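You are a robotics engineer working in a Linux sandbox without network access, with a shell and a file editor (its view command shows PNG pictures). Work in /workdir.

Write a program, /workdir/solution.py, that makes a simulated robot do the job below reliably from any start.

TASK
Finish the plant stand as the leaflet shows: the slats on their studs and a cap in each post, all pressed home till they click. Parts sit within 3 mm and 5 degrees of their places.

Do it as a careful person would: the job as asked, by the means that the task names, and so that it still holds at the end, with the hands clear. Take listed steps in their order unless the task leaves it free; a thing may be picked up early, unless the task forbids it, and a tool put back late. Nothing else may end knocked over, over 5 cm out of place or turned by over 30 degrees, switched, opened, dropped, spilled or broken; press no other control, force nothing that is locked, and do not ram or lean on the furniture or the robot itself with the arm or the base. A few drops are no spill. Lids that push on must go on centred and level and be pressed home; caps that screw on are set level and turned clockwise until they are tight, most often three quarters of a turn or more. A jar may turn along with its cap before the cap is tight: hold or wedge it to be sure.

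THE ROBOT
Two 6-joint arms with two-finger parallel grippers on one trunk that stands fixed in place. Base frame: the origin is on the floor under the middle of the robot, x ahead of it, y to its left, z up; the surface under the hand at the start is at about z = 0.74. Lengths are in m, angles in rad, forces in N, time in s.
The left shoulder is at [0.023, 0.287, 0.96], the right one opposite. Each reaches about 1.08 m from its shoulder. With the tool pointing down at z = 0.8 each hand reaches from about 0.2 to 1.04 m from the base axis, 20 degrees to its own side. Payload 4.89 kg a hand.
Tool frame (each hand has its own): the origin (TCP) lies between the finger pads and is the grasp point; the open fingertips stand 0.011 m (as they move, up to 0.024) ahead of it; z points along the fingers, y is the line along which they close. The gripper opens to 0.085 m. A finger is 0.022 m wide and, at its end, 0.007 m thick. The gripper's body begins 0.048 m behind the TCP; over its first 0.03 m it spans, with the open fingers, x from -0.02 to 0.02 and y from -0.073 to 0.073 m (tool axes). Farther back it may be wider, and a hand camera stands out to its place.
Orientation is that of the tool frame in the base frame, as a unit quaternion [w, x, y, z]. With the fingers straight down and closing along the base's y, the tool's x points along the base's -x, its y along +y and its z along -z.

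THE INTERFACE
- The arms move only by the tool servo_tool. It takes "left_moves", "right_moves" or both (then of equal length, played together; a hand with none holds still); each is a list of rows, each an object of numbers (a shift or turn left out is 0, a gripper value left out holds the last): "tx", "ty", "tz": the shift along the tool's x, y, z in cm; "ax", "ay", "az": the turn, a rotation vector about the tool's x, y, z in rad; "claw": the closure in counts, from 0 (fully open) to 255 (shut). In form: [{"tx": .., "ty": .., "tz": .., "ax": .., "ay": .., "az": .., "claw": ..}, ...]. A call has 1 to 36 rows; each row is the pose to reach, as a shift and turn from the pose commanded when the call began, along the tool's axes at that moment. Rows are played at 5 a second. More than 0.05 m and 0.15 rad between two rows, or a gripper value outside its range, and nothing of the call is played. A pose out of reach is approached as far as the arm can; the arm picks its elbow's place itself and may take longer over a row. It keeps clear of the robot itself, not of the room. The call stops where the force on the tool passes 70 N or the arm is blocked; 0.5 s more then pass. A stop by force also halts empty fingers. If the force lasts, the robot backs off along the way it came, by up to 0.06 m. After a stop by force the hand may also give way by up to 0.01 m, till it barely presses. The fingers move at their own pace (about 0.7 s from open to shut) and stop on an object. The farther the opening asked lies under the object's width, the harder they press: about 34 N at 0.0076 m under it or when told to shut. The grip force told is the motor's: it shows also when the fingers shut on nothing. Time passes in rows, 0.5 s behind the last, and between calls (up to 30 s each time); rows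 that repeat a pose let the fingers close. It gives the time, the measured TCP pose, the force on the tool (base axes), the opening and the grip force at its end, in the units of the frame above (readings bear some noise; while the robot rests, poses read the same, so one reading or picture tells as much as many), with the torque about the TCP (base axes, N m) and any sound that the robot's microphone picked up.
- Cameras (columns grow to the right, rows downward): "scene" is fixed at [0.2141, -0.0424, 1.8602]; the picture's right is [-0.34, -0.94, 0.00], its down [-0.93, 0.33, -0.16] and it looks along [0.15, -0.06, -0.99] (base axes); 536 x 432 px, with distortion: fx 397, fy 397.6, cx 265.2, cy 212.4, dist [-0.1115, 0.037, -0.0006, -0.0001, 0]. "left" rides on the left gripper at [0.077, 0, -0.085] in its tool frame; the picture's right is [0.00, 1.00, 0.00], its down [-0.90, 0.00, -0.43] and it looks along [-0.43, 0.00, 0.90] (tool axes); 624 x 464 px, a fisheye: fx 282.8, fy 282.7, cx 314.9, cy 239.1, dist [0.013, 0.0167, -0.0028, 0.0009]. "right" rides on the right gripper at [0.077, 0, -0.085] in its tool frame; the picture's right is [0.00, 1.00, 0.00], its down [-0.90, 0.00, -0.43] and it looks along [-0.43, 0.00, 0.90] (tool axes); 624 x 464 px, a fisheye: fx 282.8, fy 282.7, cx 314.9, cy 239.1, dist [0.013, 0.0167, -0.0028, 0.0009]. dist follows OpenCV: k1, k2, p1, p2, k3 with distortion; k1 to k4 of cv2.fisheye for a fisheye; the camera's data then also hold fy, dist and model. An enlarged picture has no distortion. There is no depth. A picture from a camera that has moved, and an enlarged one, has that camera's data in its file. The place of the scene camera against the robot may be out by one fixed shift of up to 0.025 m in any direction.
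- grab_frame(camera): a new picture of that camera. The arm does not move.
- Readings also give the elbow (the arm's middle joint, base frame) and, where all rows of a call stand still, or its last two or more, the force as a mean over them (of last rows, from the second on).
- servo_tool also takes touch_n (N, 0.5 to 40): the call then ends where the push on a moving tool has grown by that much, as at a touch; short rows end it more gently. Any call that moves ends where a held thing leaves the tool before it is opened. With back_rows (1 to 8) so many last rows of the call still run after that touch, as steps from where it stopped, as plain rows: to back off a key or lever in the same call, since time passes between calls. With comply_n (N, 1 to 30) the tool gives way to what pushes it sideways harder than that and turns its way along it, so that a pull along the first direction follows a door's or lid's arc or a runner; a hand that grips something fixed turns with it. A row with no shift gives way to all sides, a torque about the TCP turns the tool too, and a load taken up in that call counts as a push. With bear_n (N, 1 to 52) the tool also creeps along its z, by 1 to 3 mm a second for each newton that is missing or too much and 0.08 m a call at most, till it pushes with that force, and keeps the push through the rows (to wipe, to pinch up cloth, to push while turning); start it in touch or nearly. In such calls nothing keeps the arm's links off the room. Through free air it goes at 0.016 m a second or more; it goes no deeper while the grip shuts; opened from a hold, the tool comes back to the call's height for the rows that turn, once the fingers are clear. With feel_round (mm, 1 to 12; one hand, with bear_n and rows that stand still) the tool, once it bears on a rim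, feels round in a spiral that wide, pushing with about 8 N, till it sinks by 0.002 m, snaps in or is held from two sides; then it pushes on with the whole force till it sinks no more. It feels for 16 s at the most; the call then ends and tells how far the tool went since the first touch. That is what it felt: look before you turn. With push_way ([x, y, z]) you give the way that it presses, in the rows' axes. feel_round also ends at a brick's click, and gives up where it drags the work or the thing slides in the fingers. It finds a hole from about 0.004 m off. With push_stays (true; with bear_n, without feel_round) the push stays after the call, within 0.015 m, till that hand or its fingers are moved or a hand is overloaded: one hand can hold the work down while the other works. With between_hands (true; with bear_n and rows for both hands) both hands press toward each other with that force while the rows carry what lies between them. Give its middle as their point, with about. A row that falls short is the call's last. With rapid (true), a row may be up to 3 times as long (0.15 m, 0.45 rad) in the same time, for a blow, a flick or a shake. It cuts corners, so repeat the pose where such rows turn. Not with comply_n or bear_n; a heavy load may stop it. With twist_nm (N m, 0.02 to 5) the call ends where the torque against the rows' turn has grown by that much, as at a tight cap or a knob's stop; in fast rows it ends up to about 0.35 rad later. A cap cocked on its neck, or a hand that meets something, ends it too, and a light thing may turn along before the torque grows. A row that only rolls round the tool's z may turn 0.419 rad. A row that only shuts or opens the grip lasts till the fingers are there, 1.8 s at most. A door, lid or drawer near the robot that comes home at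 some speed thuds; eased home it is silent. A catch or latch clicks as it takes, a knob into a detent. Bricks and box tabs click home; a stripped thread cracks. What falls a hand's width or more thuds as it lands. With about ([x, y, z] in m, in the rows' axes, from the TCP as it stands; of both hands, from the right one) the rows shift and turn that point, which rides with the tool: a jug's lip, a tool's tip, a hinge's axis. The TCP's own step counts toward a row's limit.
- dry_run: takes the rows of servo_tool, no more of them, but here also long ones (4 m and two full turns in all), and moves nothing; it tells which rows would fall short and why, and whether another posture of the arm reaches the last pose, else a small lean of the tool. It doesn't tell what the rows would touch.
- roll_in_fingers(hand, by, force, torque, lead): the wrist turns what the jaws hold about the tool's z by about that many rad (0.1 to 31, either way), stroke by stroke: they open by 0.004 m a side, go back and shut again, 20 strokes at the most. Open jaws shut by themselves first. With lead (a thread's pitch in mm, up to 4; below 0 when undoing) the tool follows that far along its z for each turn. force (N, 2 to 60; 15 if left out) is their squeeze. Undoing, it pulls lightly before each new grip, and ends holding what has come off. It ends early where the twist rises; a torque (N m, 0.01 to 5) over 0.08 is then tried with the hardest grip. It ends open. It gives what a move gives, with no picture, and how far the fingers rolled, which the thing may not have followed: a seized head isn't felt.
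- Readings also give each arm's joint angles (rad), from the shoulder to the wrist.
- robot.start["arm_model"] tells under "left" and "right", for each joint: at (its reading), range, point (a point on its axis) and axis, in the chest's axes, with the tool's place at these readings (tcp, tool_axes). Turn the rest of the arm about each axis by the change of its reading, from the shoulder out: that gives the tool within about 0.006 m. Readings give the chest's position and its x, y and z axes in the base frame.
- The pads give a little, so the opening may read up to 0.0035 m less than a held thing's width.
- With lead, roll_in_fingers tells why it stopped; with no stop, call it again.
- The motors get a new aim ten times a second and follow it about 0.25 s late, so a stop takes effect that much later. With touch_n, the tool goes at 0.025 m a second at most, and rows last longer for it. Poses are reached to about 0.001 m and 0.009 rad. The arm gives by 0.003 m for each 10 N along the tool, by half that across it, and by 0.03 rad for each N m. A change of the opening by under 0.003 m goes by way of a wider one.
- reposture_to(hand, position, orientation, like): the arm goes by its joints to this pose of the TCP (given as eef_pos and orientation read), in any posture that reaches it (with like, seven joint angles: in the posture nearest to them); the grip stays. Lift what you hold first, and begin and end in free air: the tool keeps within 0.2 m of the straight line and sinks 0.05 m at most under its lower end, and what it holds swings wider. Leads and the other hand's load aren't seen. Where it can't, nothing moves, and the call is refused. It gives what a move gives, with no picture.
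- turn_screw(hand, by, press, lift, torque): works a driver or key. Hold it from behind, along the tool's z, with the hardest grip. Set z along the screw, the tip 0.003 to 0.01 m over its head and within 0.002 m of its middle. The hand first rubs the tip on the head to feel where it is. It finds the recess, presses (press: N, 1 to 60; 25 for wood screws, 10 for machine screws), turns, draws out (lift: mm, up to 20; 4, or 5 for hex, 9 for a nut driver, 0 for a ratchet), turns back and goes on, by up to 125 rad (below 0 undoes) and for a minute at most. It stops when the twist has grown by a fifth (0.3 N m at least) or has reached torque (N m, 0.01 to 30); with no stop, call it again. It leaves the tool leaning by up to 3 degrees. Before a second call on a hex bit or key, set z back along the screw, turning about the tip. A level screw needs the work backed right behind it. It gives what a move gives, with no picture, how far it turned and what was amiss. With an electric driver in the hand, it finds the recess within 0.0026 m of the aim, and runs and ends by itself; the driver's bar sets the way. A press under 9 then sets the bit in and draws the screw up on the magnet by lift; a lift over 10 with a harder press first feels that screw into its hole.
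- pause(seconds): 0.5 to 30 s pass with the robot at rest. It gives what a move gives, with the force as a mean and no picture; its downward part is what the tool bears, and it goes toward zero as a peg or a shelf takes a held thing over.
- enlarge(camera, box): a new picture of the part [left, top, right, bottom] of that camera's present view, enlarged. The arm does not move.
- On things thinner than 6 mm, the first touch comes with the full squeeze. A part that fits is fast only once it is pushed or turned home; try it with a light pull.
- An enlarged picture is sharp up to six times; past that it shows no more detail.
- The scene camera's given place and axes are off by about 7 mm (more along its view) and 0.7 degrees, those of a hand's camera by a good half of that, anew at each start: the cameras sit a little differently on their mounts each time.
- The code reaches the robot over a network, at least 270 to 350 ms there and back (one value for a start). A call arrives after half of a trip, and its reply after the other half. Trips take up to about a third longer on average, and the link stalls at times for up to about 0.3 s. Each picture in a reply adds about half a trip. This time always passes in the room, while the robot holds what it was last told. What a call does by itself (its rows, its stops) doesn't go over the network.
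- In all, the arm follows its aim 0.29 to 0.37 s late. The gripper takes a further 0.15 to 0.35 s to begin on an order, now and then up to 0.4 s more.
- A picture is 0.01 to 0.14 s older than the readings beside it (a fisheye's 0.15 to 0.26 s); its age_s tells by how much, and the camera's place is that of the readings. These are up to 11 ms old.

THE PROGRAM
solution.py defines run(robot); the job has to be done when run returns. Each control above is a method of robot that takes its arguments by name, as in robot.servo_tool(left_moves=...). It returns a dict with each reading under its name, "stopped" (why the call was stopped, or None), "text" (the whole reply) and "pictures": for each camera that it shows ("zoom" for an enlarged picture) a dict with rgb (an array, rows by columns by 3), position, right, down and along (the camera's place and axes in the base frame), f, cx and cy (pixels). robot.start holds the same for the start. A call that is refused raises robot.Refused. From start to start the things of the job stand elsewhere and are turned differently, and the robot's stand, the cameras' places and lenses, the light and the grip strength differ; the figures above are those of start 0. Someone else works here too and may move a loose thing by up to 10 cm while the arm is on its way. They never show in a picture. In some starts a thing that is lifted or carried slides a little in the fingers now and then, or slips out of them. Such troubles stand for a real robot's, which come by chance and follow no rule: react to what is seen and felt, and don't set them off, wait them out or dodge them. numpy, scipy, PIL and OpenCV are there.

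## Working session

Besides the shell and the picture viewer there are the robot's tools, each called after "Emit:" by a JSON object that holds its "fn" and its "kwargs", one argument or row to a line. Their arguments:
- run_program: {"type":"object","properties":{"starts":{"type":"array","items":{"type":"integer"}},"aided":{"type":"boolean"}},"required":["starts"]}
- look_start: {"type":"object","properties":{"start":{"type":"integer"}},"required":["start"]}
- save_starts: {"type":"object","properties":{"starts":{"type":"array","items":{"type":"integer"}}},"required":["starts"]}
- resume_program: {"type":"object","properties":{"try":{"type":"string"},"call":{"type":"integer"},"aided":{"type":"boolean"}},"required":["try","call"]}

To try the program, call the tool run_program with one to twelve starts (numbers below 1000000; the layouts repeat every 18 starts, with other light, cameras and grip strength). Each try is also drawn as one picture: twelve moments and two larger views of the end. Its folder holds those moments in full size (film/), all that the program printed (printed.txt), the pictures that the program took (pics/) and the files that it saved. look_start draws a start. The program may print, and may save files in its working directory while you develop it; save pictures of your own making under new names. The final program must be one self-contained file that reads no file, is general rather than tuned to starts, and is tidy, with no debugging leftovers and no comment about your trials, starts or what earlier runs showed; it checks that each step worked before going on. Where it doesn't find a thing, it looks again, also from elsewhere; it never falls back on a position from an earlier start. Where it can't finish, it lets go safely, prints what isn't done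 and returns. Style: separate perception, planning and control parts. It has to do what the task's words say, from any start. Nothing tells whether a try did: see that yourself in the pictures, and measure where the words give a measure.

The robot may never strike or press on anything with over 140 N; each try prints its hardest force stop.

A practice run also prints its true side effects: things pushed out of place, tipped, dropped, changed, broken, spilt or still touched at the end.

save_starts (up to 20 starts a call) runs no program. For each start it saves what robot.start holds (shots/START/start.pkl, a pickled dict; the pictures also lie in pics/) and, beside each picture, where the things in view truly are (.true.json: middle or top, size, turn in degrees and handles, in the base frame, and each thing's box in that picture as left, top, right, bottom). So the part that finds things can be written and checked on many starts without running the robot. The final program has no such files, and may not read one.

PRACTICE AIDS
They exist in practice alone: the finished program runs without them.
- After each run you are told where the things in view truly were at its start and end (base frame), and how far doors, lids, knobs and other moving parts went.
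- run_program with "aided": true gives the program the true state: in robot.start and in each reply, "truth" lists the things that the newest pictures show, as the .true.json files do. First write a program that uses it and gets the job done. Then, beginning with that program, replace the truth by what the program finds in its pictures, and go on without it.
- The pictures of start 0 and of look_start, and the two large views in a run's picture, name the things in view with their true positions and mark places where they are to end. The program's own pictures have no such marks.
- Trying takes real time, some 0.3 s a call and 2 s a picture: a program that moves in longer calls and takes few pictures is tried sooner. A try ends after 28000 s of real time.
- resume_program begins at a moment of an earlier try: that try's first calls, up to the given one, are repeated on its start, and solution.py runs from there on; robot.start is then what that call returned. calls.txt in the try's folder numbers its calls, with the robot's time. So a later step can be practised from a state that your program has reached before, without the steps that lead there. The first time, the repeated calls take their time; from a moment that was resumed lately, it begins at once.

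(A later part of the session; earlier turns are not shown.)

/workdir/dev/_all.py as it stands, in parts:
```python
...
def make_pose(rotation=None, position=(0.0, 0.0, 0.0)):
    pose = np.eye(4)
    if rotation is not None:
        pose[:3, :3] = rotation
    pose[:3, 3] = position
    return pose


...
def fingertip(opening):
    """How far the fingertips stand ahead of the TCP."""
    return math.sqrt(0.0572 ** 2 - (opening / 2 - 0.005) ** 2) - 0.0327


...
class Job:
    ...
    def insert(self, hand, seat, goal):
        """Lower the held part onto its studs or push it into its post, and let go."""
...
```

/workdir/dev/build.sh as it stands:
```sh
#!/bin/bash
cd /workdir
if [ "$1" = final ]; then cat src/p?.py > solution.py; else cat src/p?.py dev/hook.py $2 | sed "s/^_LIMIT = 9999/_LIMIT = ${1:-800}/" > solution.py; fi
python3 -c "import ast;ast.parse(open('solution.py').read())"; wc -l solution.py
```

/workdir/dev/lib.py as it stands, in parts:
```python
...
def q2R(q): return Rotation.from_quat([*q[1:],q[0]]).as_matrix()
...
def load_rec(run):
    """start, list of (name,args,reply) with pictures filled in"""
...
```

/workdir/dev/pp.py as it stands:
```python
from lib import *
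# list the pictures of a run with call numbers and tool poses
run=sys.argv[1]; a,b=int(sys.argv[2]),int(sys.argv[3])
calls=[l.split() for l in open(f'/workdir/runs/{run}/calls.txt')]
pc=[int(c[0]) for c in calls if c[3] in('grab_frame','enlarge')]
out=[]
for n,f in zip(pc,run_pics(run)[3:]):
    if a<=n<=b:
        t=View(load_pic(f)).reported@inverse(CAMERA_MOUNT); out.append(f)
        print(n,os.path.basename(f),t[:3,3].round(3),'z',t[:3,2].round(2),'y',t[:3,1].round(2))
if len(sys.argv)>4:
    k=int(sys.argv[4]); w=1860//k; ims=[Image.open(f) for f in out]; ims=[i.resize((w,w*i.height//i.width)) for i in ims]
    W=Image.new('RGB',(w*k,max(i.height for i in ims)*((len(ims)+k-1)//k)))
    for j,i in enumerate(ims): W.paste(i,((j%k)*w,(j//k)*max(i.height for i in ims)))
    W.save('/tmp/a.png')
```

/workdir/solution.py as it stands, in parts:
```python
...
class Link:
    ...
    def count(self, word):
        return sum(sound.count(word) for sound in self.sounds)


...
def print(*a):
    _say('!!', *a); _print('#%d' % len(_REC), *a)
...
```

```bash
cd /workdir; cp -r src /tmp/src_v7; dev/build.sh final; cp solution.py /tmp/final_v7.py; dev/build.sh 1500; cat > dev/chk.py <<'E'
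import sys,re
# short digest of runs
for run in sys.argv[1:]:
    L=open(f'/workdir/runs/{run}/log.txt').read().splitlines()
    snaps=sum(l.count('snap') for l in L); 
    print('==',run,'snaps',snaps,'pops',sum(l.count('pop') for l in L),'stages',sum('stage' in l for l in L),'shoves',sum('plan_shove' in l for l in L),'fallen',sum('find_fallen' in l for l in L))
    last=''
    for l in L:
        if l.startswith('#'): last=l.split()[0]
        if l.startswith('!!') or 'thud' in l or 'Traceback' in l: print('  ',last,l.strip()[:140])
E
```

```text
2214 solution.py
2303 solution.py
```

Emit:
{"fn": "run_program", "kwargs": {
  "starts": [69,70,71,72,73]
}}

```text
start 69: the program ran to its end; ended at 980 s after 411 calls; force stops 0; side effects: none; picture: runs/024_start69/film.png
truly, at the start (base frame, m): wooden slat middle [0.817, 0.474, 0.747], turned -88.0 degrees; wooden slat middle [0.89, 0.35, 0.757], turned -90.0 degrees; wooden slat middle [0.89, 0.415, 0.757], turned -90.0 degrees; wooden slat middle [0.878, -0.198, 0.757], turned 101.0 degrees; wooden slat middle [0.89, -0.27, 0.757], turned -90.0 degrees; wooden slat middle [0.89, -0.335, 0.757], turned -90.0 degrees; square tube cap middle [0.696, 0.361, 0.761], turned 25.0 degrees; square tube cap middle [0.71, 0.111, 0.761], turned -4.0 degrees; square tube cap middle [0.969, 0.275, 0.761], turned -110.0 degrees; square tube cap middle [0.69, -0.387, 0.751], turned 129.0 degrees; square tube cap middle [0.708, -0.247, 0.761], turned -56.0 degrees; square tube cap middle [0.715, -0.136, 0.761], turned 120.0 degrees
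truly, at the end (base frame, m): wooden slat middle [0.88, 0.172, 0.823], turned -90.0 degrees; wooden slat middle [0.88, 0.078, 0.823], turned -90.0 degrees; wooden slat middle [0.88, 0.125, 0.823], turned -90.0 degrees; wooden slat middle [0.88, 0.002, 0.883], turned 90.0 degrees; wooden slat middle [0.88, -0.045, 0.883], turned -90.0 degrees; wooden slat middle [0.88, -0.092, 0.883], turned -90.0 degrees; square tube cap middle [0.785, 0.21, 0.835], turned 0.0 degrees; square tube cap middle [0.785, 0.04, 0.895], turned 0.0 degrees; square tube cap middle [0.975, 0.21, 0.835], turned -90.0 degrees; square tube cap middle [0.785, -0.13, 0.895], turned 180.0 degrees; square tube cap middle [0.975, -0.13, 0.895], turned -90.0 degrees; square tube cap middle [0.975, 0.04, 0.895], turned -180.0 degrees
truly, parts that move: fittings carton right bottom flap turns from 90 (shut) to 0 (open) degrees: -0 at the start, -0 to -0 on the way, -0 at the end; fittings carton right wall turns from 90 (shut) to 0 (open) degrees: 2 at the start, 2 to 2 on the way, 2 at the end; fittings carton back wall turns from 90 (shut) to 0 (open) degrees: 178 at the start, 178 to 178 on the way, 178 at the end; fittings carton right top flap turns from 90 (shut) to 0 (open) degrees: -0 at the start, -0 to -0 on the way, -0 at the end
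#411 All slats and caps have clicked home.
calls 411

start 70: the program ran to its end; ended at 1312 s after 513 calls; force stops 0; side effects: none; picture: runs/024_start70/film.png
truly, at the start (base frame, m): wooden slat middle [0.44, 0.235, 0.757], turned -90.0 degrees; wooden slat middle [0.44, 0.3, 0.757], turned -90.0 degrees; wooden slat middle [0.414, 0.397, 0.757], turned -90.0 degrees; wooden slat middle [0.44, -0.255, 0.757], turned -90.0 degrees; wooden slat middle [0.44, -0.32, 0.757], turned -90.0 degrees; wooden slat middle [0.44, -0.385, 0.757], turned -90.0 degrees; square tube cap middle [0.258, 0.154, 0.761], turned -98.0 degrees; square tube cap middle [0.211, 0.039, 0.752], turned 103.0 degrees; square tube cap middle [0.254, 0.36, 0.761], turned 172.0 degrees; square tube cap middle [0.219, 0.072, 0.752], turned -169.0 degrees; square tube cap middle [0.402, -0.443, 0.751], turned 40.0 degrees; square tube cap middle [0.248, -0.26, 0.761], turned -29.0 degrees; stand frame middle [0.43, -0.01, 0.823], turned -90.0 degrees; stand leaflet middle [0.733, -0.007, 0.873], turned -87.0 degrees; red tape gun middle [0.414, 0.564, 0.769], turned 10.0 degrees
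truly, at the end (base frame, m): wooden slat middle [0.43, 0.028, 0.823], turned -90.0 degrees; wooden slat middle [0.43, 0.122, 0.823], turned -90.0 degrees; wooden slat middle [0.43, -0.095, 0.883], turned -90.0 degrees; wooden slat middle [0.43, 0.075, 0.823], turned -90.0 degrees; wooden slat middle [0.43, -0.142, 0.883], turned -90.0 degrees; wooden slat middle [0.43, -0.048, 0.883], turned -90.0 degrees; square tube cap middle [0.525, -0.01, 0.895], turned -90.0 degrees; square tube cap middle [0.335, 0.16, 0.835], turned 90.0 degrees; square tube cap middle [0.525, 0.16, 0.835], turned -180.0 degrees; square tube cap middle [0.335, -0.01, 0.895], turned -180.0 degrees; square tube cap middle [0.525, -0.18, 0.895], turned 90.0 degrees; square tube cap middle [0.335, -0.18, 0.895], turned 0.0 degrees; red tape gun middle [0.414, 0.564, 0.769], turned 10.0 degrees
truly, parts that move: fittings carton back top flap turns from 90 (shut) to 0 (open) degrees: 0 at the start, 0 to 0 on the way, 0 at the end; fittings carton back wall turns from 90 (shut) to 0 (open) degrees: 178 at the start, 178 to 178 on the way, 178 at the end; fittings carton right bottom flap turns from 90 (shut) to 0 (open) degrees: -0 at the start, -0 to -0 on the way, -0 at the end; fittings carton right wall turns from 90 (shut) to 0 (open) degrees: 2 at the start, 2 to 2 on the way, 2 at the end; fittings carton back bottom flap turns from 90 (shut) to 0 (open) degrees: 0 at the start, 0 to 0 on the way, 0 at the end
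#91 low slat 2: the fingers met something on their way to the slat
#152 high slat 1: the slat is no longer where it was
#513 All slats and caps have clicked home.
calls 513

start 71: the program ran to its end; ended at 1521 s after 589 calls; force stops 0; side effects: none; picture: runs/024_start71/film.png
truly, at the start (base frame, m): wooden slat middle [0.49, 0.285, 0.757], turned -90.0 degrees; wooden slat middle [0.49, 0.35, 0.757], turned -90.0 degrees; wooden slat middle [0.49, 0.415, 0.757], turned -90.0 degrees; wooden slat middle [0.49, -0.205, 0.757], turned -90.0 degrees; wooden slat middle [0.515, -0.277, 0.757], turned 86.0 degrees; wooden slat middle [0.49, -0.335, 0.757], turned -90.0 degrees; square tube cap middle [0.317, -0.029, 0.761], turned 100.0 degrees; square tube cap middle [0.263, 0.175, 0.752], turned -99.0 degrees; square tube cap middle [0.274, 0.439, 0.752], turned 75.0 degrees; square tube cap middle [0.293, -0.272, 0.761], turned 30.0 degrees; square tube cap middle [0.541, -0.407, 0.751], turned -13.0 degrees; square tube cap middle [0.44, -0.401, 0.751], turned -121.0 degrees; stand frame middle [0.48, 0.04, 0.823], turned -90.0 degrees; stand leaflet middle [0.768, 0.061, 0.873], turned -84.0 degrees; stand parts board middle [0.455, 0.04, 0.745], turned -90.0 degrees
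truly, at the end (base frame, m): wooden slat middle [0.48, 0.078, 0.823], turned -90.0 degrees; wooden slat middle [0.48, 0.125, 0.823], turned -90.0 degrees; wooden slat middle [0.48, 0.172, 0.823], turned -90.0 degrees; wooden slat middle [0.48, 0.002, 0.883], turned -90.0 degrees; wooden slat middle [0.48, -0.045, 0.883], turned 90.0 degrees; wooden slat middle [0.48, -0.092, 0.883], turned -90.0 degrees; square tube cap middle [0.575, 0.04, 0.895], turned 90.0 degrees; square tube cap middle [0.385, 0.21, 0.835], turned -180.0 degrees; square tube cap middle [0.575, 0.21, 0.835], turned 90.0 degrees; square tube cap middle [0.385, 0.04, 0.895], turned 90.0 degrees; square tube cap middle [0.575, -0.13, 0.895], turned 0.0 degrees; square tube cap middle [0.385, -0.13, 0.895], turned -90.0 degrees
truly, parts that move: fittings carton right wall turns from 90 (shut) to 0 (open) degrees: 2 at the start, 2 to 2 on the way, 2 at the end; fittings carton back top flap turns from 90 (shut) to 0 (open) degrees: 0 at the start, 0 to 0 on the way, 0 at the end; fittings carton back wall turns from 90 (shut) to 0 (open) degrees: 178 at the start, 178 to 178 on the way, 178 at the end; fittings carton right bottom flap turns from 90 (shut) to 0 (open) degrees: -0 at the start, -0 to -0 on the way, -0 at the end; fittings carton back bottom flap turns from 90 (shut) to 0 (open) degrees: 0 at the start, 0 to 0 on the way, 0 at the end
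#203 high slat 3: the slat has left the fingers
#341 cap 2: the cap has left the fingers
#488 cap 4: the cap has left the fingers
#589 All slats and caps have clicked home.
calls 589

start 72: the program ran to its end; ended at 1317 s after 533 calls; force stops 0; side effects: none; picture: runs/024_start72/film.png
truly, at the start (base frame, m): wooden slat middle [0.49, 0.235, 0.757], turned -90.0 degrees; wooden slat middle [0.49, 0.3, 0.757], turned -90.0 degrees; wooden slat middle [0.49, 0.365, 0.757], turned -90.0 degrees; wooden slat middle [0.49, -0.255, 0.757], turned -90.0 degrees; wooden slat middle [0.49, -0.32, 0.757], turned -90.0 degrees; wooden slat middle [0.49, -0.385, 0.757], turned -90.0 degrees; square tube cap middle [0.301, -0.04, 0.761], turned 174.0 degrees; square tube cap middle [0.308, 0.213, 0.761], turned 25.0 degrees; square tube cap middle [0.534, 0.419, 0.751], turned -169.0 degrees; square tube cap middle [0.318, -0.324, 0.761], turned 8.0 degrees; square tube cap middle [0.404, -0.435, 0.751], turned 116.0 degrees; square tube cap middle [0.341, -0.437, 0.751], turned 93.0 degrees; stand frame middle [0.48, -0.01, 0.823], turned -90.0 degrees; stand leaflet middle [0.773, 0.093, 0.873], turned -79.0 degrees; stand parts board middle [0.455, -0.01, 0.745], turned -90.0 degrees
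truly, at the end (base frame, m): wooden slat middle [0.48, 0.028, 0.823], turned -90.0 degrees; wooden slat middle [0.48, 0.122, 0.823], turned -90.0 degrees; wooden slat middle [0.48, 0.075, 0.823], turned -90.0 degrees; wooden slat middle [0.48, -0.048, 0.883], turned -90.0 degrees; wooden slat middle [0.48, -0.095, 0.883], turned -90.0 degrees; wooden slat middle [0.48, -0.142, 0.883], turned -90.0 degrees; square tube cap middle [0.385, -0.18, 0.895], turned 90.0 degrees; square tube cap middle [0.385, 0.16, 0.835], turned 0.0 degrees; square tube cap middle [0.575, 0.16, 0.835], turned -180.0 degrees; square tube cap middle [0.575, -0.01, 0.895], turned 0.0 degrees; square tube cap middle [0.385, -0.01, 0.895], turned -180.0 degrees; square tube cap middle [0.575, -0.18, 0.895], turned 90.0 degrees; red tape gun middle [0.464, 0.564, 0.769], turned 10.0 degrees
truly, parts that move: fittings carton back wall turns from 90 (shut) to 0 (open) degrees: 178 at the start, 178 to 178 on the way, 178 at the end; fittings carton right wall turns from 90 (shut) to 0 (open) degrees: 2 at the start, 2 to 2 on the way, 2 at the end; fittings carton right top flap turns from 90 (shut) to 0 (open) degrees: -0 at the start, -0 to -0 on the way, -0 at the end; fittings carton right bottom flap turns from 90 (shut) to 0 (open) degrees: -0 at the start, -0 to -0 on the way, -0 at the end; fittings carton back top flap turns from 90 (shut) to 0 (open) degrees: 0 at the start, 0 to 0 on the way, 0 at the end
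#96 low slat 2: the slat was not gripped as planned or does not come free
#192 high slat 2: the slat has left the fingers
#483 cap 6: the cap has left the fingers
#533 All slats and caps have clicked home.
calls 533

start 73: the program ran to its end; ended at 1310 s after 536 calls; force stops 0; side effects: none; picture: runs/024_start73/film.png
truly, at the start (base frame, m): wooden slat middle [0.852, 0.214, 0.757], turned 94.0 degrees; wooden slat middle [0.84, 0.3, 0.757], turned -90.0 degrees; wooden slat middle [0.73, 0.365, 0.757], turned -94.0 degrees; wooden slat middle [0.84, -0.255, 0.757], turned -90.0 degrees; wooden slat middle [0.84, -0.32, 0.757], turned -90.0 degrees; wooden slat middle [0.864, -0.448, 0.747], turned -87.0 degrees; square tube cap middle [0.644, -0.011, 0.761], turned 131.0 degrees; square tube cap middle [0.804, 0.44, 0.751], turned -47.0 degrees; square tube cap middle [0.627, 0.432, 0.751], turned 162.0 degrees; square tube cap middle [0.682, -0.089, 0.761], turned -24.0 degrees; square tube cap middle [0.613, -0.309, 0.751], turned 14.0 degrees; square tube cap middle [0.705, -0.436, 0.751], turned 31.0 degrees
truly, at the end (base frame, m): wooden slat middle [0.83, 0.028, 0.823], turned 90.0 degrees; wooden slat middle [0.83, 0.075, 0.823], turned -90.0 degrees; wooden slat middle [0.83, 0.122, 0.823], turned -90.0 degrees; wooden slat middle [0.83, -0.048, 0.883], turned -90.0 degrees; wooden slat middle [0.83, -0.142, 0.883], turned -90.0 degrees; wooden slat middle [0.83, -0.095, 0.883], turned -90.0 degrees; square tube cap middle [0.735, -0.01, 0.895], turned 90.0 degrees; square tube cap middle [0.925, 0.16, 0.835], turned -90.0 degrees; square tube cap middle [0.735, 0.16, 0.835], turned -180.0 degrees; square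 tube cap middle [0.925, -0.01, 0.895], turned 1.0 degrees; square tube cap middle [0.735, -0.18, 0.895], turned 0.0 degrees; square tube cap middle [0.925, -0.18, 0.895], turned -180.0 degrees
truly, parts that move: fittings carton right bottom flap turns from 90 (shut) to 0 (open) degrees: -0 at the start, -0 to -0 on the way, -0 at the end; fittings carton right wall turns from 90 (shut) to 0 (open) degrees: 2 at the start, 2 to 2 on the way, 2 at the end; fittings carton back top flap turns from 90 (shut) to 0 (open) degrees: 0 at the start, 0 to 0 on the way, 0 at the end
#173 high slat 2: the slat was not gripped as planned or does not come free
#210 high slat 3: the slat was not gripped as planned or does not come free
#297 cap 2: the cap has left the fingers
#436 cap 5: the cap has left the fingers
#536 All slats and caps have clicked home.
calls 536
```

```bash
cd /workdir; python3 dev/chk.py 024_start69 024_start70 024_start71 024_start72 024_start73; for r in 024_start70 024_start71 024_start72 024_start73; do echo == $r; grep -B6 "^!! [lhc]" runs/$r/log.txt | grep -v "update_parts\|measure_part" | cut -c1-140; done
```

```text
== 024_start69 snaps 12 pops 0 stages 0 shoves 0 fallen 0
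   #408 !! All slats and caps have clicked home.
== 024_start70 snaps 12 pops 0 stages 4 shoves 0 fallen 0
   #91 !! low slat 2: the fingers met something on their way to the slat
   #150 !! high slat 1: the slat is no longer where it was
   #510 !! All slats and caps have clicked home.
== 024_start71 snaps 12 pops 0 stages 5 shoves 0 fallen 0
   #202 !! high slat 3: the slat has left the fingers
   #339 #341 858.8 ['heard: thud', 'stopped in row 17 (right hand): the held thing left the tool; the commanded pose is now the measured one']
   #339 !! cap 2: the cap has left the fingers
   #487 #488 1274.0 ['heard: thud', 'stopped in row 12 (left hand): the held thing left the tool; the commanded pose is now the measured one']
   #487 !! cap 4: the cap has left the fingers
   #587 !! All slats and caps have clicked home.
== 024_start72 snaps 12 pops 0 stages 1 shoves 0 fallen 0
   #96 !! low slat 2: the slat was not gripped as planned or does not come free
   #191 #192 459.8 ['heard: thud', 'stopped in row 14 (right hand): the held thing left the tool; the commanded pose is now the measured one']
   #191 !! high slat 2: the slat has left the fingers
   #482 #483 1189.2 ['heard: thud', 'stopped in row 13 (right hand): the held thing left the tool; the commanded pose is now the measured one']
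   #482 !! cap 6: the cap has left the fingers
   #531 !! All slats and caps have clicked home.
== 024_start73 snaps 12 pops 0 stages 3 shoves 0 fallen 0
   #173 !! high slat 2: the slat was not gripped as planned or does not come free
   #210 !! high slat 3: the slat was not gripped as planned or does not come free
   #296 !! cap 2: the cap has left the fingers
   #435 #436 1045.7 ['heard: thud', 'stopped in row 15 (right hand): the held thing left the tool; the commanded pose is now the measured one']
   #435 !! cap 5: the cap has left the fingers
   #534 !! All slats and caps have clicked home.
== 024_start70
#87 plan_transfer === low slat 2 left seat lean0/0 open52 cost0.24 
#91 feel   F5 left2.6 off[-1.6  0.2  2.6] f[-0.7  0.4  0. ] 
!! low slat 2: the fingers met something on their way to the slat
--
#150 plan_transfer === high slat 1 right seat lean0/0 open52 cost0.29 
!! high slat 1: the slat is no longer where it was
== 024_start71
#196 admit cap [ 700.7 -134.9  757.2] ag0.67 True  
#196 plan_transfer === high slat 3 right seat lean0/0 open52 cost0.17 
#200 feel   F5 left-0.4 off[ 1.5  0.3 -0.4] f[ 0.1 -0.5 -0.3] 
#201 set_opening   0.0 -> 29.7 f[-0.5  0.1 -0.6] 
#202 measure_held ag0.87/1.00 n94 d[ 0.4  0.2 -0.2  0.1 -3.4 -1. ]  
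!! high slat 3: the slat has left the fingers
--
#330 plan_transfer === cap 2 right stage[ 398.1 -240.3] lean11/66 open47 cost2.75 (4s)
#337 feel   F5 left-1.8 off[ 0.7  0.8 -1.7] f[ 0.  -1.  -0.3] 
#338 set_opening   0.0 -> 24.7 f[ 0.6  0.  -0.2] 
#339 feel   F8 left-0.3 off[0.  1.4 0.3] f[ 0.1 -0.1 -1.2] 
      #341 858.8 ['heard: thud', 'stopped in row 17 (right hand): the held thing left the tool; the commanded pose is now the measured one']
!! cap 2: the cap has left the fingers
--
#479 plan_transfer === cap 4 left seat lean0/0 open47 cost0.88 
#485 feel   F5 left-0.5 off[-4.5  1.5 -0.5] f[ 0.5 -0.4  0. ] 
#486 set_opening   0.0 -> 25.8 f[-0.3  1.1  0. ] 
#487 feel   F8 left0.8 off[ 0.6 -0.7 -0.8] f[ 0.2 -0.2  0. ] 
      #488 1274.0 ['heard: thud', 'stopped in row 12 (left hand): the held thing left the tool; the commanded pose is now the measured one']
!! cap 4: the cap has left the fingers
== 024_start72
#87 plan_transfer === low slat 2 left seat lean0/0 open52 cost0.13 
#93 feel   F5 left0.6 off[-0.6  0.2  0.6] f[ 0.1  0.9 -0.7] 
#94 set_opening   0.0 -> 30.0 f[ 0.7 -0.7 -0.1] 
#95 measure_held ag0.83/0.92 n88 d[ 56.6   0.3   2.    0.4 -16.4   4.9]  
#96 set_opening   52.0 -> 51.9 f[ 0.1 -1.4 -0.3] 
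!! low slat 2: the slat was not gripped as planned or does not come free
--
#183 plan_transfer === high slat 2 right seat lean0/0 open52 cost0.10 
#188 feel   F5 left-0.0 off[ 0.8 -0.  -0. ] f[-0.4  0.3 -0.5] 
#189 set_opening   0.0 -> 29.7 f[0.1 0.7 0.5] 
#190 measure_held ag0.87/1.00 n89 d[-0.1 -0.3  0.1  0.  -0.2  4.4]  
#191 feel   F8 left0.6 off[-0.2 -0.3 -0.6] f[ 0.5 -0.1 -0.3] 
      #192 459.8 ['heard: thud', 'stopped in row 14 (right hand): the held thing left the tool; the commanded pose is now the measured one']
!! high slat 2: the slat has left the fingers
--
#473 plan_transfer === cap 6 right seat lean0/0 open47 cost0.41 
#480 feel   F5 left0.2 off[-0.5  0.   0.2] f[ 0.4  0.2 -0.1] 
#481 set_opening   0.0 -> 25.3 f[-0.7 -0.6  0.5] 
#482 feel   F8 left-0.8 off[0.4 0.  0.8] f[ 0.  -0.6  0.3] 
      #483 1189.2 ['heard: thud', 'stopped in row 13 (right hand): the held thing left the tool; the commanded pose is now the measured one'
!! cap 6: the cap has left the fingers
== 024_start73
#167 plan_transfer === high slat 2 right seat lean0/0 open52 cost0.71 
#171 feel   F5 left0.9 off[ 1.  -0.   0.9] f[0.1 0.1 0.8] 
#173 set_opening   52.0 -> 52.3 f[-0.2  0.   0.5] 
!! high slat 2: the slat was not gripped as planned or does not come free
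--
#204 admit cap [ 706.  -435.6  757.5] ag0.81 True  
#204 plan_transfer === high slat 3 right seat lean0/0 open52 cost0.96 
#208 feel   F5 left-0.0 off[ 0.2  0.3 -0. ] f[0.2 0.2 0.4] 
#210 set_opening   52.0 -> 51.5 f[ 0.6 -0.7 -0.6] 
!! high slat 3: the slat was not gripped as planned or does not come free
--
#290 plan_transfer === cap 2 left seat lean0/0 open47 cost0.16 
#294 feel   F5 left-0.3 off[-0.  -0.9 -0.3] f[-0.8 -1.   0.4] 
#295 set_opening   0.0 -> 24.8 f[-0.7  0.1  0.9] 
#296 feel   F8 left1.1 off[-0.1  0.2 -1.1] f[0.6 0.5 0.2] 
      #297 726.6 ['stopped in row 11 (left hand): the held thing left the tool; the commanded pose is now the measured one']
!! cap 2: the cap has left the fingers
--
#429 plan_transfer === cap 5 right seat lean6/6 open47 cost1.24 
#433 feel   F5 left-1.6 off[ 0.7 -0.3 -1.5] f[-0.7  0.   0.8] 
#434 set_opening   0.0 -> 24.9 f[ 0.8 -0.1 -0.3] 
#435 feel   F8 left-1.5 off[-0.7 -0.6  1.5] f[-1.1  0.   0.8] 
      #436 1045.7 ['heard: thud', 'stopped in row 15 (right hand): the held thing left the tool; the commanded pose is now the measured one'
!! cap 5: the cap has left the fingers
```

```bash
cd /workdir; grep -n " cap \[ *\(69\|70\)[0-9]\.[0-9] *-13" runs/024_start71/log.txt | cut -c1-140; grep -n "^#1\(6[5-9]\|7[0-9]\|8[0-5]\) " runs/024_start73/log.txt | grep -v " cap " | cut -c1-140 | awk -F: '!s[$2]++';  grep -n "^#2\(0[3-9]\|1[0-9]\|2[0-3]\) " runs/024_start73/log.txt | grep -v " cap " | cut -c1-140| awk -F: '!s[$2]++'; python3 dev/pp.py 024_start71 192 196 3
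```

```text
134:#196 admit cap [ 700.7 -134.9  757.2] ag0.67 True  
144:#213 measure_part    cap [ 700.7 -134.9  757.2] ag0.15/0.00 n378 [ 700.2 -132.6] z758.9 tilt14  
158:#222 measure_part    cap [ 696.1 -139.1  767.1] ag0.53/0.00 n66 [ 706.2 -133.6] z744.2 tilt180  
159:#222 admit cap [ 706.2 -133.6  744.2] ag0.53 True  
289:#434 measure_part    cap [ 706.2 -133.6  744.2] ag0.30/0.00 n193 [ 706.7 -144.6] z744.2 tilt180  
290:#436 measure_part    cap [ 706.2 -133.6  744.2] ag0.30/0.00 n336 [ 699.7 -136.5] z752.9 tilt77  
291:#439 measure_part    cap [ 706.2 -133.6  744.2] ag0.29/0.00 n423 [ 706.6 -144.2] z744.3 tilt180  
292:#439 measure_part    cap [ 706.2 -133.6  744.2] ag0.29/0.00 n423 [ 706.6 -144.2] z744.3 tilt180  
109:#167 measure_part    slat [ 865.3 -447.5  747.4] ag0.99/1.00 n334 [ 865.  -447.6] z747.3 tilt0  
111:#167 measure_part    slat [ 841.1 -319.6  757.6] ag1.00/1.00 n206 [ 840.8 -319.6] z757.5 tilt0  
113:#167 update_parts 2 slats 6 caps 
114:#167 plan_transfer === high slat 2 right seat lean0/0 open52 cost0.71 
115:#171 feel   F5 left0.9 off[ 1.  -0.   0.9] f[0.1 0.1 0.8] 
116:#173 set_opening   52.0 -> 52.3 f[-0.2  0.   0.5] 
118:#179 measure_part    slat [ 840.8 -319.6  757.5] ag0.99/1.00 n334 [ 840.6 -319.7] z757.5 tilt0  
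120:#179 measure_part    slat [ 864.7 -447.6  747.3] ag0.88/1.00 n312 [ 864.4 -436.5] z747.2 tilt0  
123:#179 update_parts 2 slats 5 caps 
124:#179 plan_transfer === high slat 2 right seat lean0/0 open52 cost0.02 
125:#183 feel   F5 left0.7 off[-0.6  1.8  0.7] f[ 0.   0.3 -0.3] 
126:#184 set_opening   0.0 -> 29.7 f[-0.3 -0.4  0.3] 
127:#185 measure_held ag0.86/1.00 n92 d[-0.2 -0.2  0.1 -0.2 -0.6 -0.9]  
137:#204 measure_part    slat [ 864.4 -436.5  747.2] ag0.89/1.00 n334 [ 864.4 -436.3] z747.5 tilt0  
141:#204 update_parts 1 slats 6 caps 
142:#204 plan_transfer === high slat 3 right seat lean0/0 open52 cost0.96 
143:#208 feel   F5 left-0.0 off[ 0.2  0.3 -0. ] f[0.2 0.2 0.4] 
144:#210 set_opening   52.0 -> 51.5 f[ 0.6 -0.7 -0.6] 
146:#215 measure_part    slat [ 864.4 -436.6  747.5] ag1.00/0.00 n260 [ 864.5 -451.8] z747.4 tilt180  
149:#215 update_parts 1 slats 6 caps 
150:#215 plan_transfer === high slat 3 right stage[ 826.7 -289.6] lean0/0 open37 cost0.62 
151:#218 feel   F5 left-0.7 off[-0.1 -0.5 -0.7] f[ 0.1 -0.5  0.2] 
152:#219 set_opening   0.0 -> 30.3 f[ 0.  -0.3  0. ] 
153:#220 measure_held ag1.00/0.00 n72 d[ 0.2  0.1 -0.  -0.1 -1.5 -0.4]  
154:#221 feel   F8 left0.0 off[0.7 0.3 0. ] f[-0.5  0.  -0.6] 
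194 232_zoom.png [ 0.536 -0.288  0.905] z [ 0.01 -0.   -1.  ] y [0.5  0.87 0.  ]
196 234_zoom.png [ 0.589 -0.359  0.855] z [-0.45  0.46 -0.76] y [ 0.83  0.54 -0.17]
```

View /tmp/a.png

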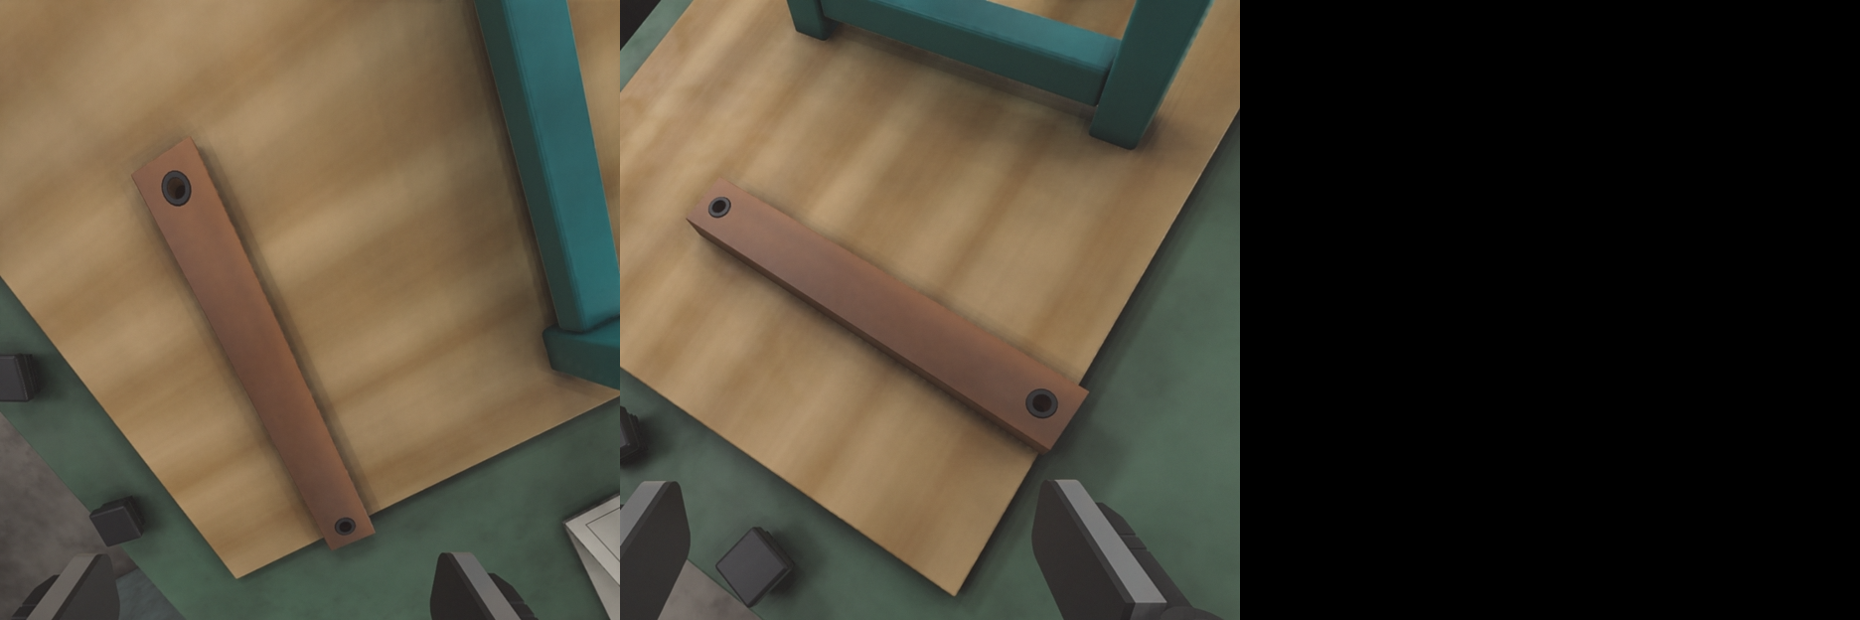

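```bash
cd /workdir; python3 - <<'E'
import sys; sys.path.insert(0,'dev')
from lib import *
st,R=load_rec('024_start73')
for i in (171,172,208,209,218,219):
    n,a,r=R[i-1]
    T=make_pose(q2R(r['right_orientation']),r['right_eef_pos'])
    print(i,T[:3,3],'z',T[:3,2].round(2),'y',T[:3,1].round(2),r['right_width'],'tip z at 30mm %.1f'%((T[2,3]+T[2,2]*fingertip(.03))*1000),r['right_contact_force'])
E
grep -n "^#2\(2[2-9]\|[3-7][0-9]\) \|heard" runs/024_start73/log.txt | grep -v " cap " | cut -c1-140| awk -F: '!s[$2]++' | sed -n 5,32p; python3 dev/pp.py 024_start73 166 215 4
```

```text
171 [ 0.8648 -0.4479  0.7762] z [ 0.    0.01 -1.  ] y [-0.06  1.    0.01] 0.052 tip z at 30mm 752.6 [0.1, 0.1, 0.8]
172 [ 0.865  -0.4484  0.7788] z [ 0.  0. -1.] y [-0.06  1.    0.  ] 0.0 tip z at 30mm 755.2 [0.3, -1.8, 5.9]
208 [ 0.8637 -0.4366  0.7769] z [-0. -0. -1.] y [-0.02  1.    0.  ] 0.0527 tip z at 30mm 753.3 [0.2, 0.2, 0.4]
209 [ 0.8637 -0.4372  0.7788] z [ 0.  0. -1.] y [-0.02  1.    0.  ] 0.0 tip z at 30mm 755.2 [-0.7, -0.8, 4.7]
218 [ 0.8634 -0.4527  0.7697] z [ 0.  0. -1.] y [-0.01  1.    0.  ] 0.0364 tip z at 30mm 746.1 [0.1, -0.5, 0.2]
219 [ 0.8634 -0.4527  0.77  ] z [ 0.  0. -1.] y [-0.01  1.    0.  ] 0.0303 tip z at 30mm 746.4 [0.0, -0.3, 0.0]
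135:      #198 490.3 ['heard: snap']
155:#224 feel   F3 left2.0 off[-0.4 -1.   2. ] f[0.  0.2 1.2] 
156:#225 set_opening   43.5 -> 43.8 f[ 0.1 -0.1  0. ] 
157:#231 measure_part    slat [ 826.3 -290.5  757.6] ag0.95/1.00 n334 [ 826.6 -290.5] z757.5 tilt0  
160:#231 update_parts 1 slats 6 caps 
161:#231 plan_transfer === high slat 3 right seat lean0/0 open52 cost0.13 
162:#235 feel   F5 left-0.0 off[ 1.1 -0.5  0. ] f[-0.4 -0.1  0.1] 
163:#236 set_opening   0.0 -> 30.2 f[0.3 0.5 0. ] 
164:#237 measure_held ag0.88/1.00 n92 d[-0.1  0.   0.   0.  -1.3  0.5]  
165:#238 feel   F8 left0.5 off[ 0.4  0.2 -0.5] f[ 0.9 -0.2 -0.4] 
166:#240 measure_held ag0.95/1.00 n94 d[ 0.1 -0.2  0.1 -0.1  0.5  1.1]  
167:#240 relocate True moved[0.3 0.1 0.4] 
168:#245 settle   off[ 0.1  0.4 -0.5  3.9 -2.1  4.6] bias[ 1.   0.3 -1.1] 
169:#246 feel   F5 left-0.7 off[ 0.   0.1 -0.7] f[ 1.   0.  -1.5] 
170:#247 set_opening   34.6 -> 34.8 f[ 0.  -0.2  0.7] 
171:#251 feel   F5 left-0.1 off[-0.5  0.2 -0.1] f[ 0.2 -0.2  0.3] 
172:      #252 618.8 ['heard: snap']
173:#252 feel   F20 left16.5 off[ 0.1 -0.4 16.5] f[-0.5  0.3  2.7] 
177:#259 update_parts 0 slats 6 caps 
179:#266 feel   F5 left0.2 off[-0.4 -0.9  0.1] f[ 0.8 -0.3  0.3] 
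180:#267 set_opening   0.0 -> 24.9 f[-0.2  0.3  0.3] 
181:#268 feel   F8 left0.1 off[ 0.7  0.  -0.1] f[ 1.  -0.4 -0.6] 
182:#270 measure_held ag0.85/0.00 n54 d[ 0.2 -0.2  0.2  0.2 -0.6 -1. ]  
183:#270 relocate True moved[-0.5 -0.6  0.4] 
184:#275 settle   off[-0.4 -0.2  0.5 -3.5 -0.7  3.2] bias[-0.1  0.1 -0.2] 
185:#276 feel   F5 left1.2 off[-0.2  0.   1.2] f[ 3.  -0.2  3.1] 
186:      #277 678.1 ['heard: snap']
187:#277 feel   F16 left5.9 off[0.2 0.  5.9] f[ 0.1 -2.1  9.8] 
167 203_zoom.png [ 0.855 -0.433  0.896] z [ 0.   -0.22 -0.98] y [ 0.87 -0.49  0.11]
170 206_right.png [ 0.864 -0.447  0.824] z [-0.   -0.01 -1.  ] y [-0.06  1.   -0.01]
176 213_zoom.png [ 0.837 -0.287  0.902] z [ 0.15 -0.16 -0.98] y [-0.48  0.85 -0.21]
179 216_zoom.png [ 0.852 -0.325  0.907] z [-0.15  0.16 -0.98] y [-0.86 -0.51  0.05]
182 219_right.png [ 0.841 -0.319  0.826] z [ 0.01 -0.   -1.  ] y [-0.  1. -0.]
185 222_right.png [ 0.84  -0.318  0.777] z [-0.  0. -1.] y [-0.  1.  0.]
188 226_right.png [ 0.831 -0.143  0.964] z [-0.  0. -1.] y [-0.  1.  0.]
201 240_zoom.png [ 0.858 -0.471  0.895] z [ 0.16  0.15 -0.98] y [0.48 0.85 0.21]
204 243_zoom.png [ 0.855 -0.422  0.896] z [-0.   -0.22 -0.98] y [ 0.87 -0.49  0.11]
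207 246_right.png [ 0.864 -0.437  0.826] z [-0.  0. -1.] y [-0.02  1.    0.  ]
213 253_zoom.png [ 0.859 -0.403  0.893] z [ 0.16 -0.15 -0.98] y [-0.48  0.85 -0.21]
215 255_zoom.png [ 0.865 -0.449  0.897] z [-0.    0.22 -0.98] y [-1. -0.  0.]
```

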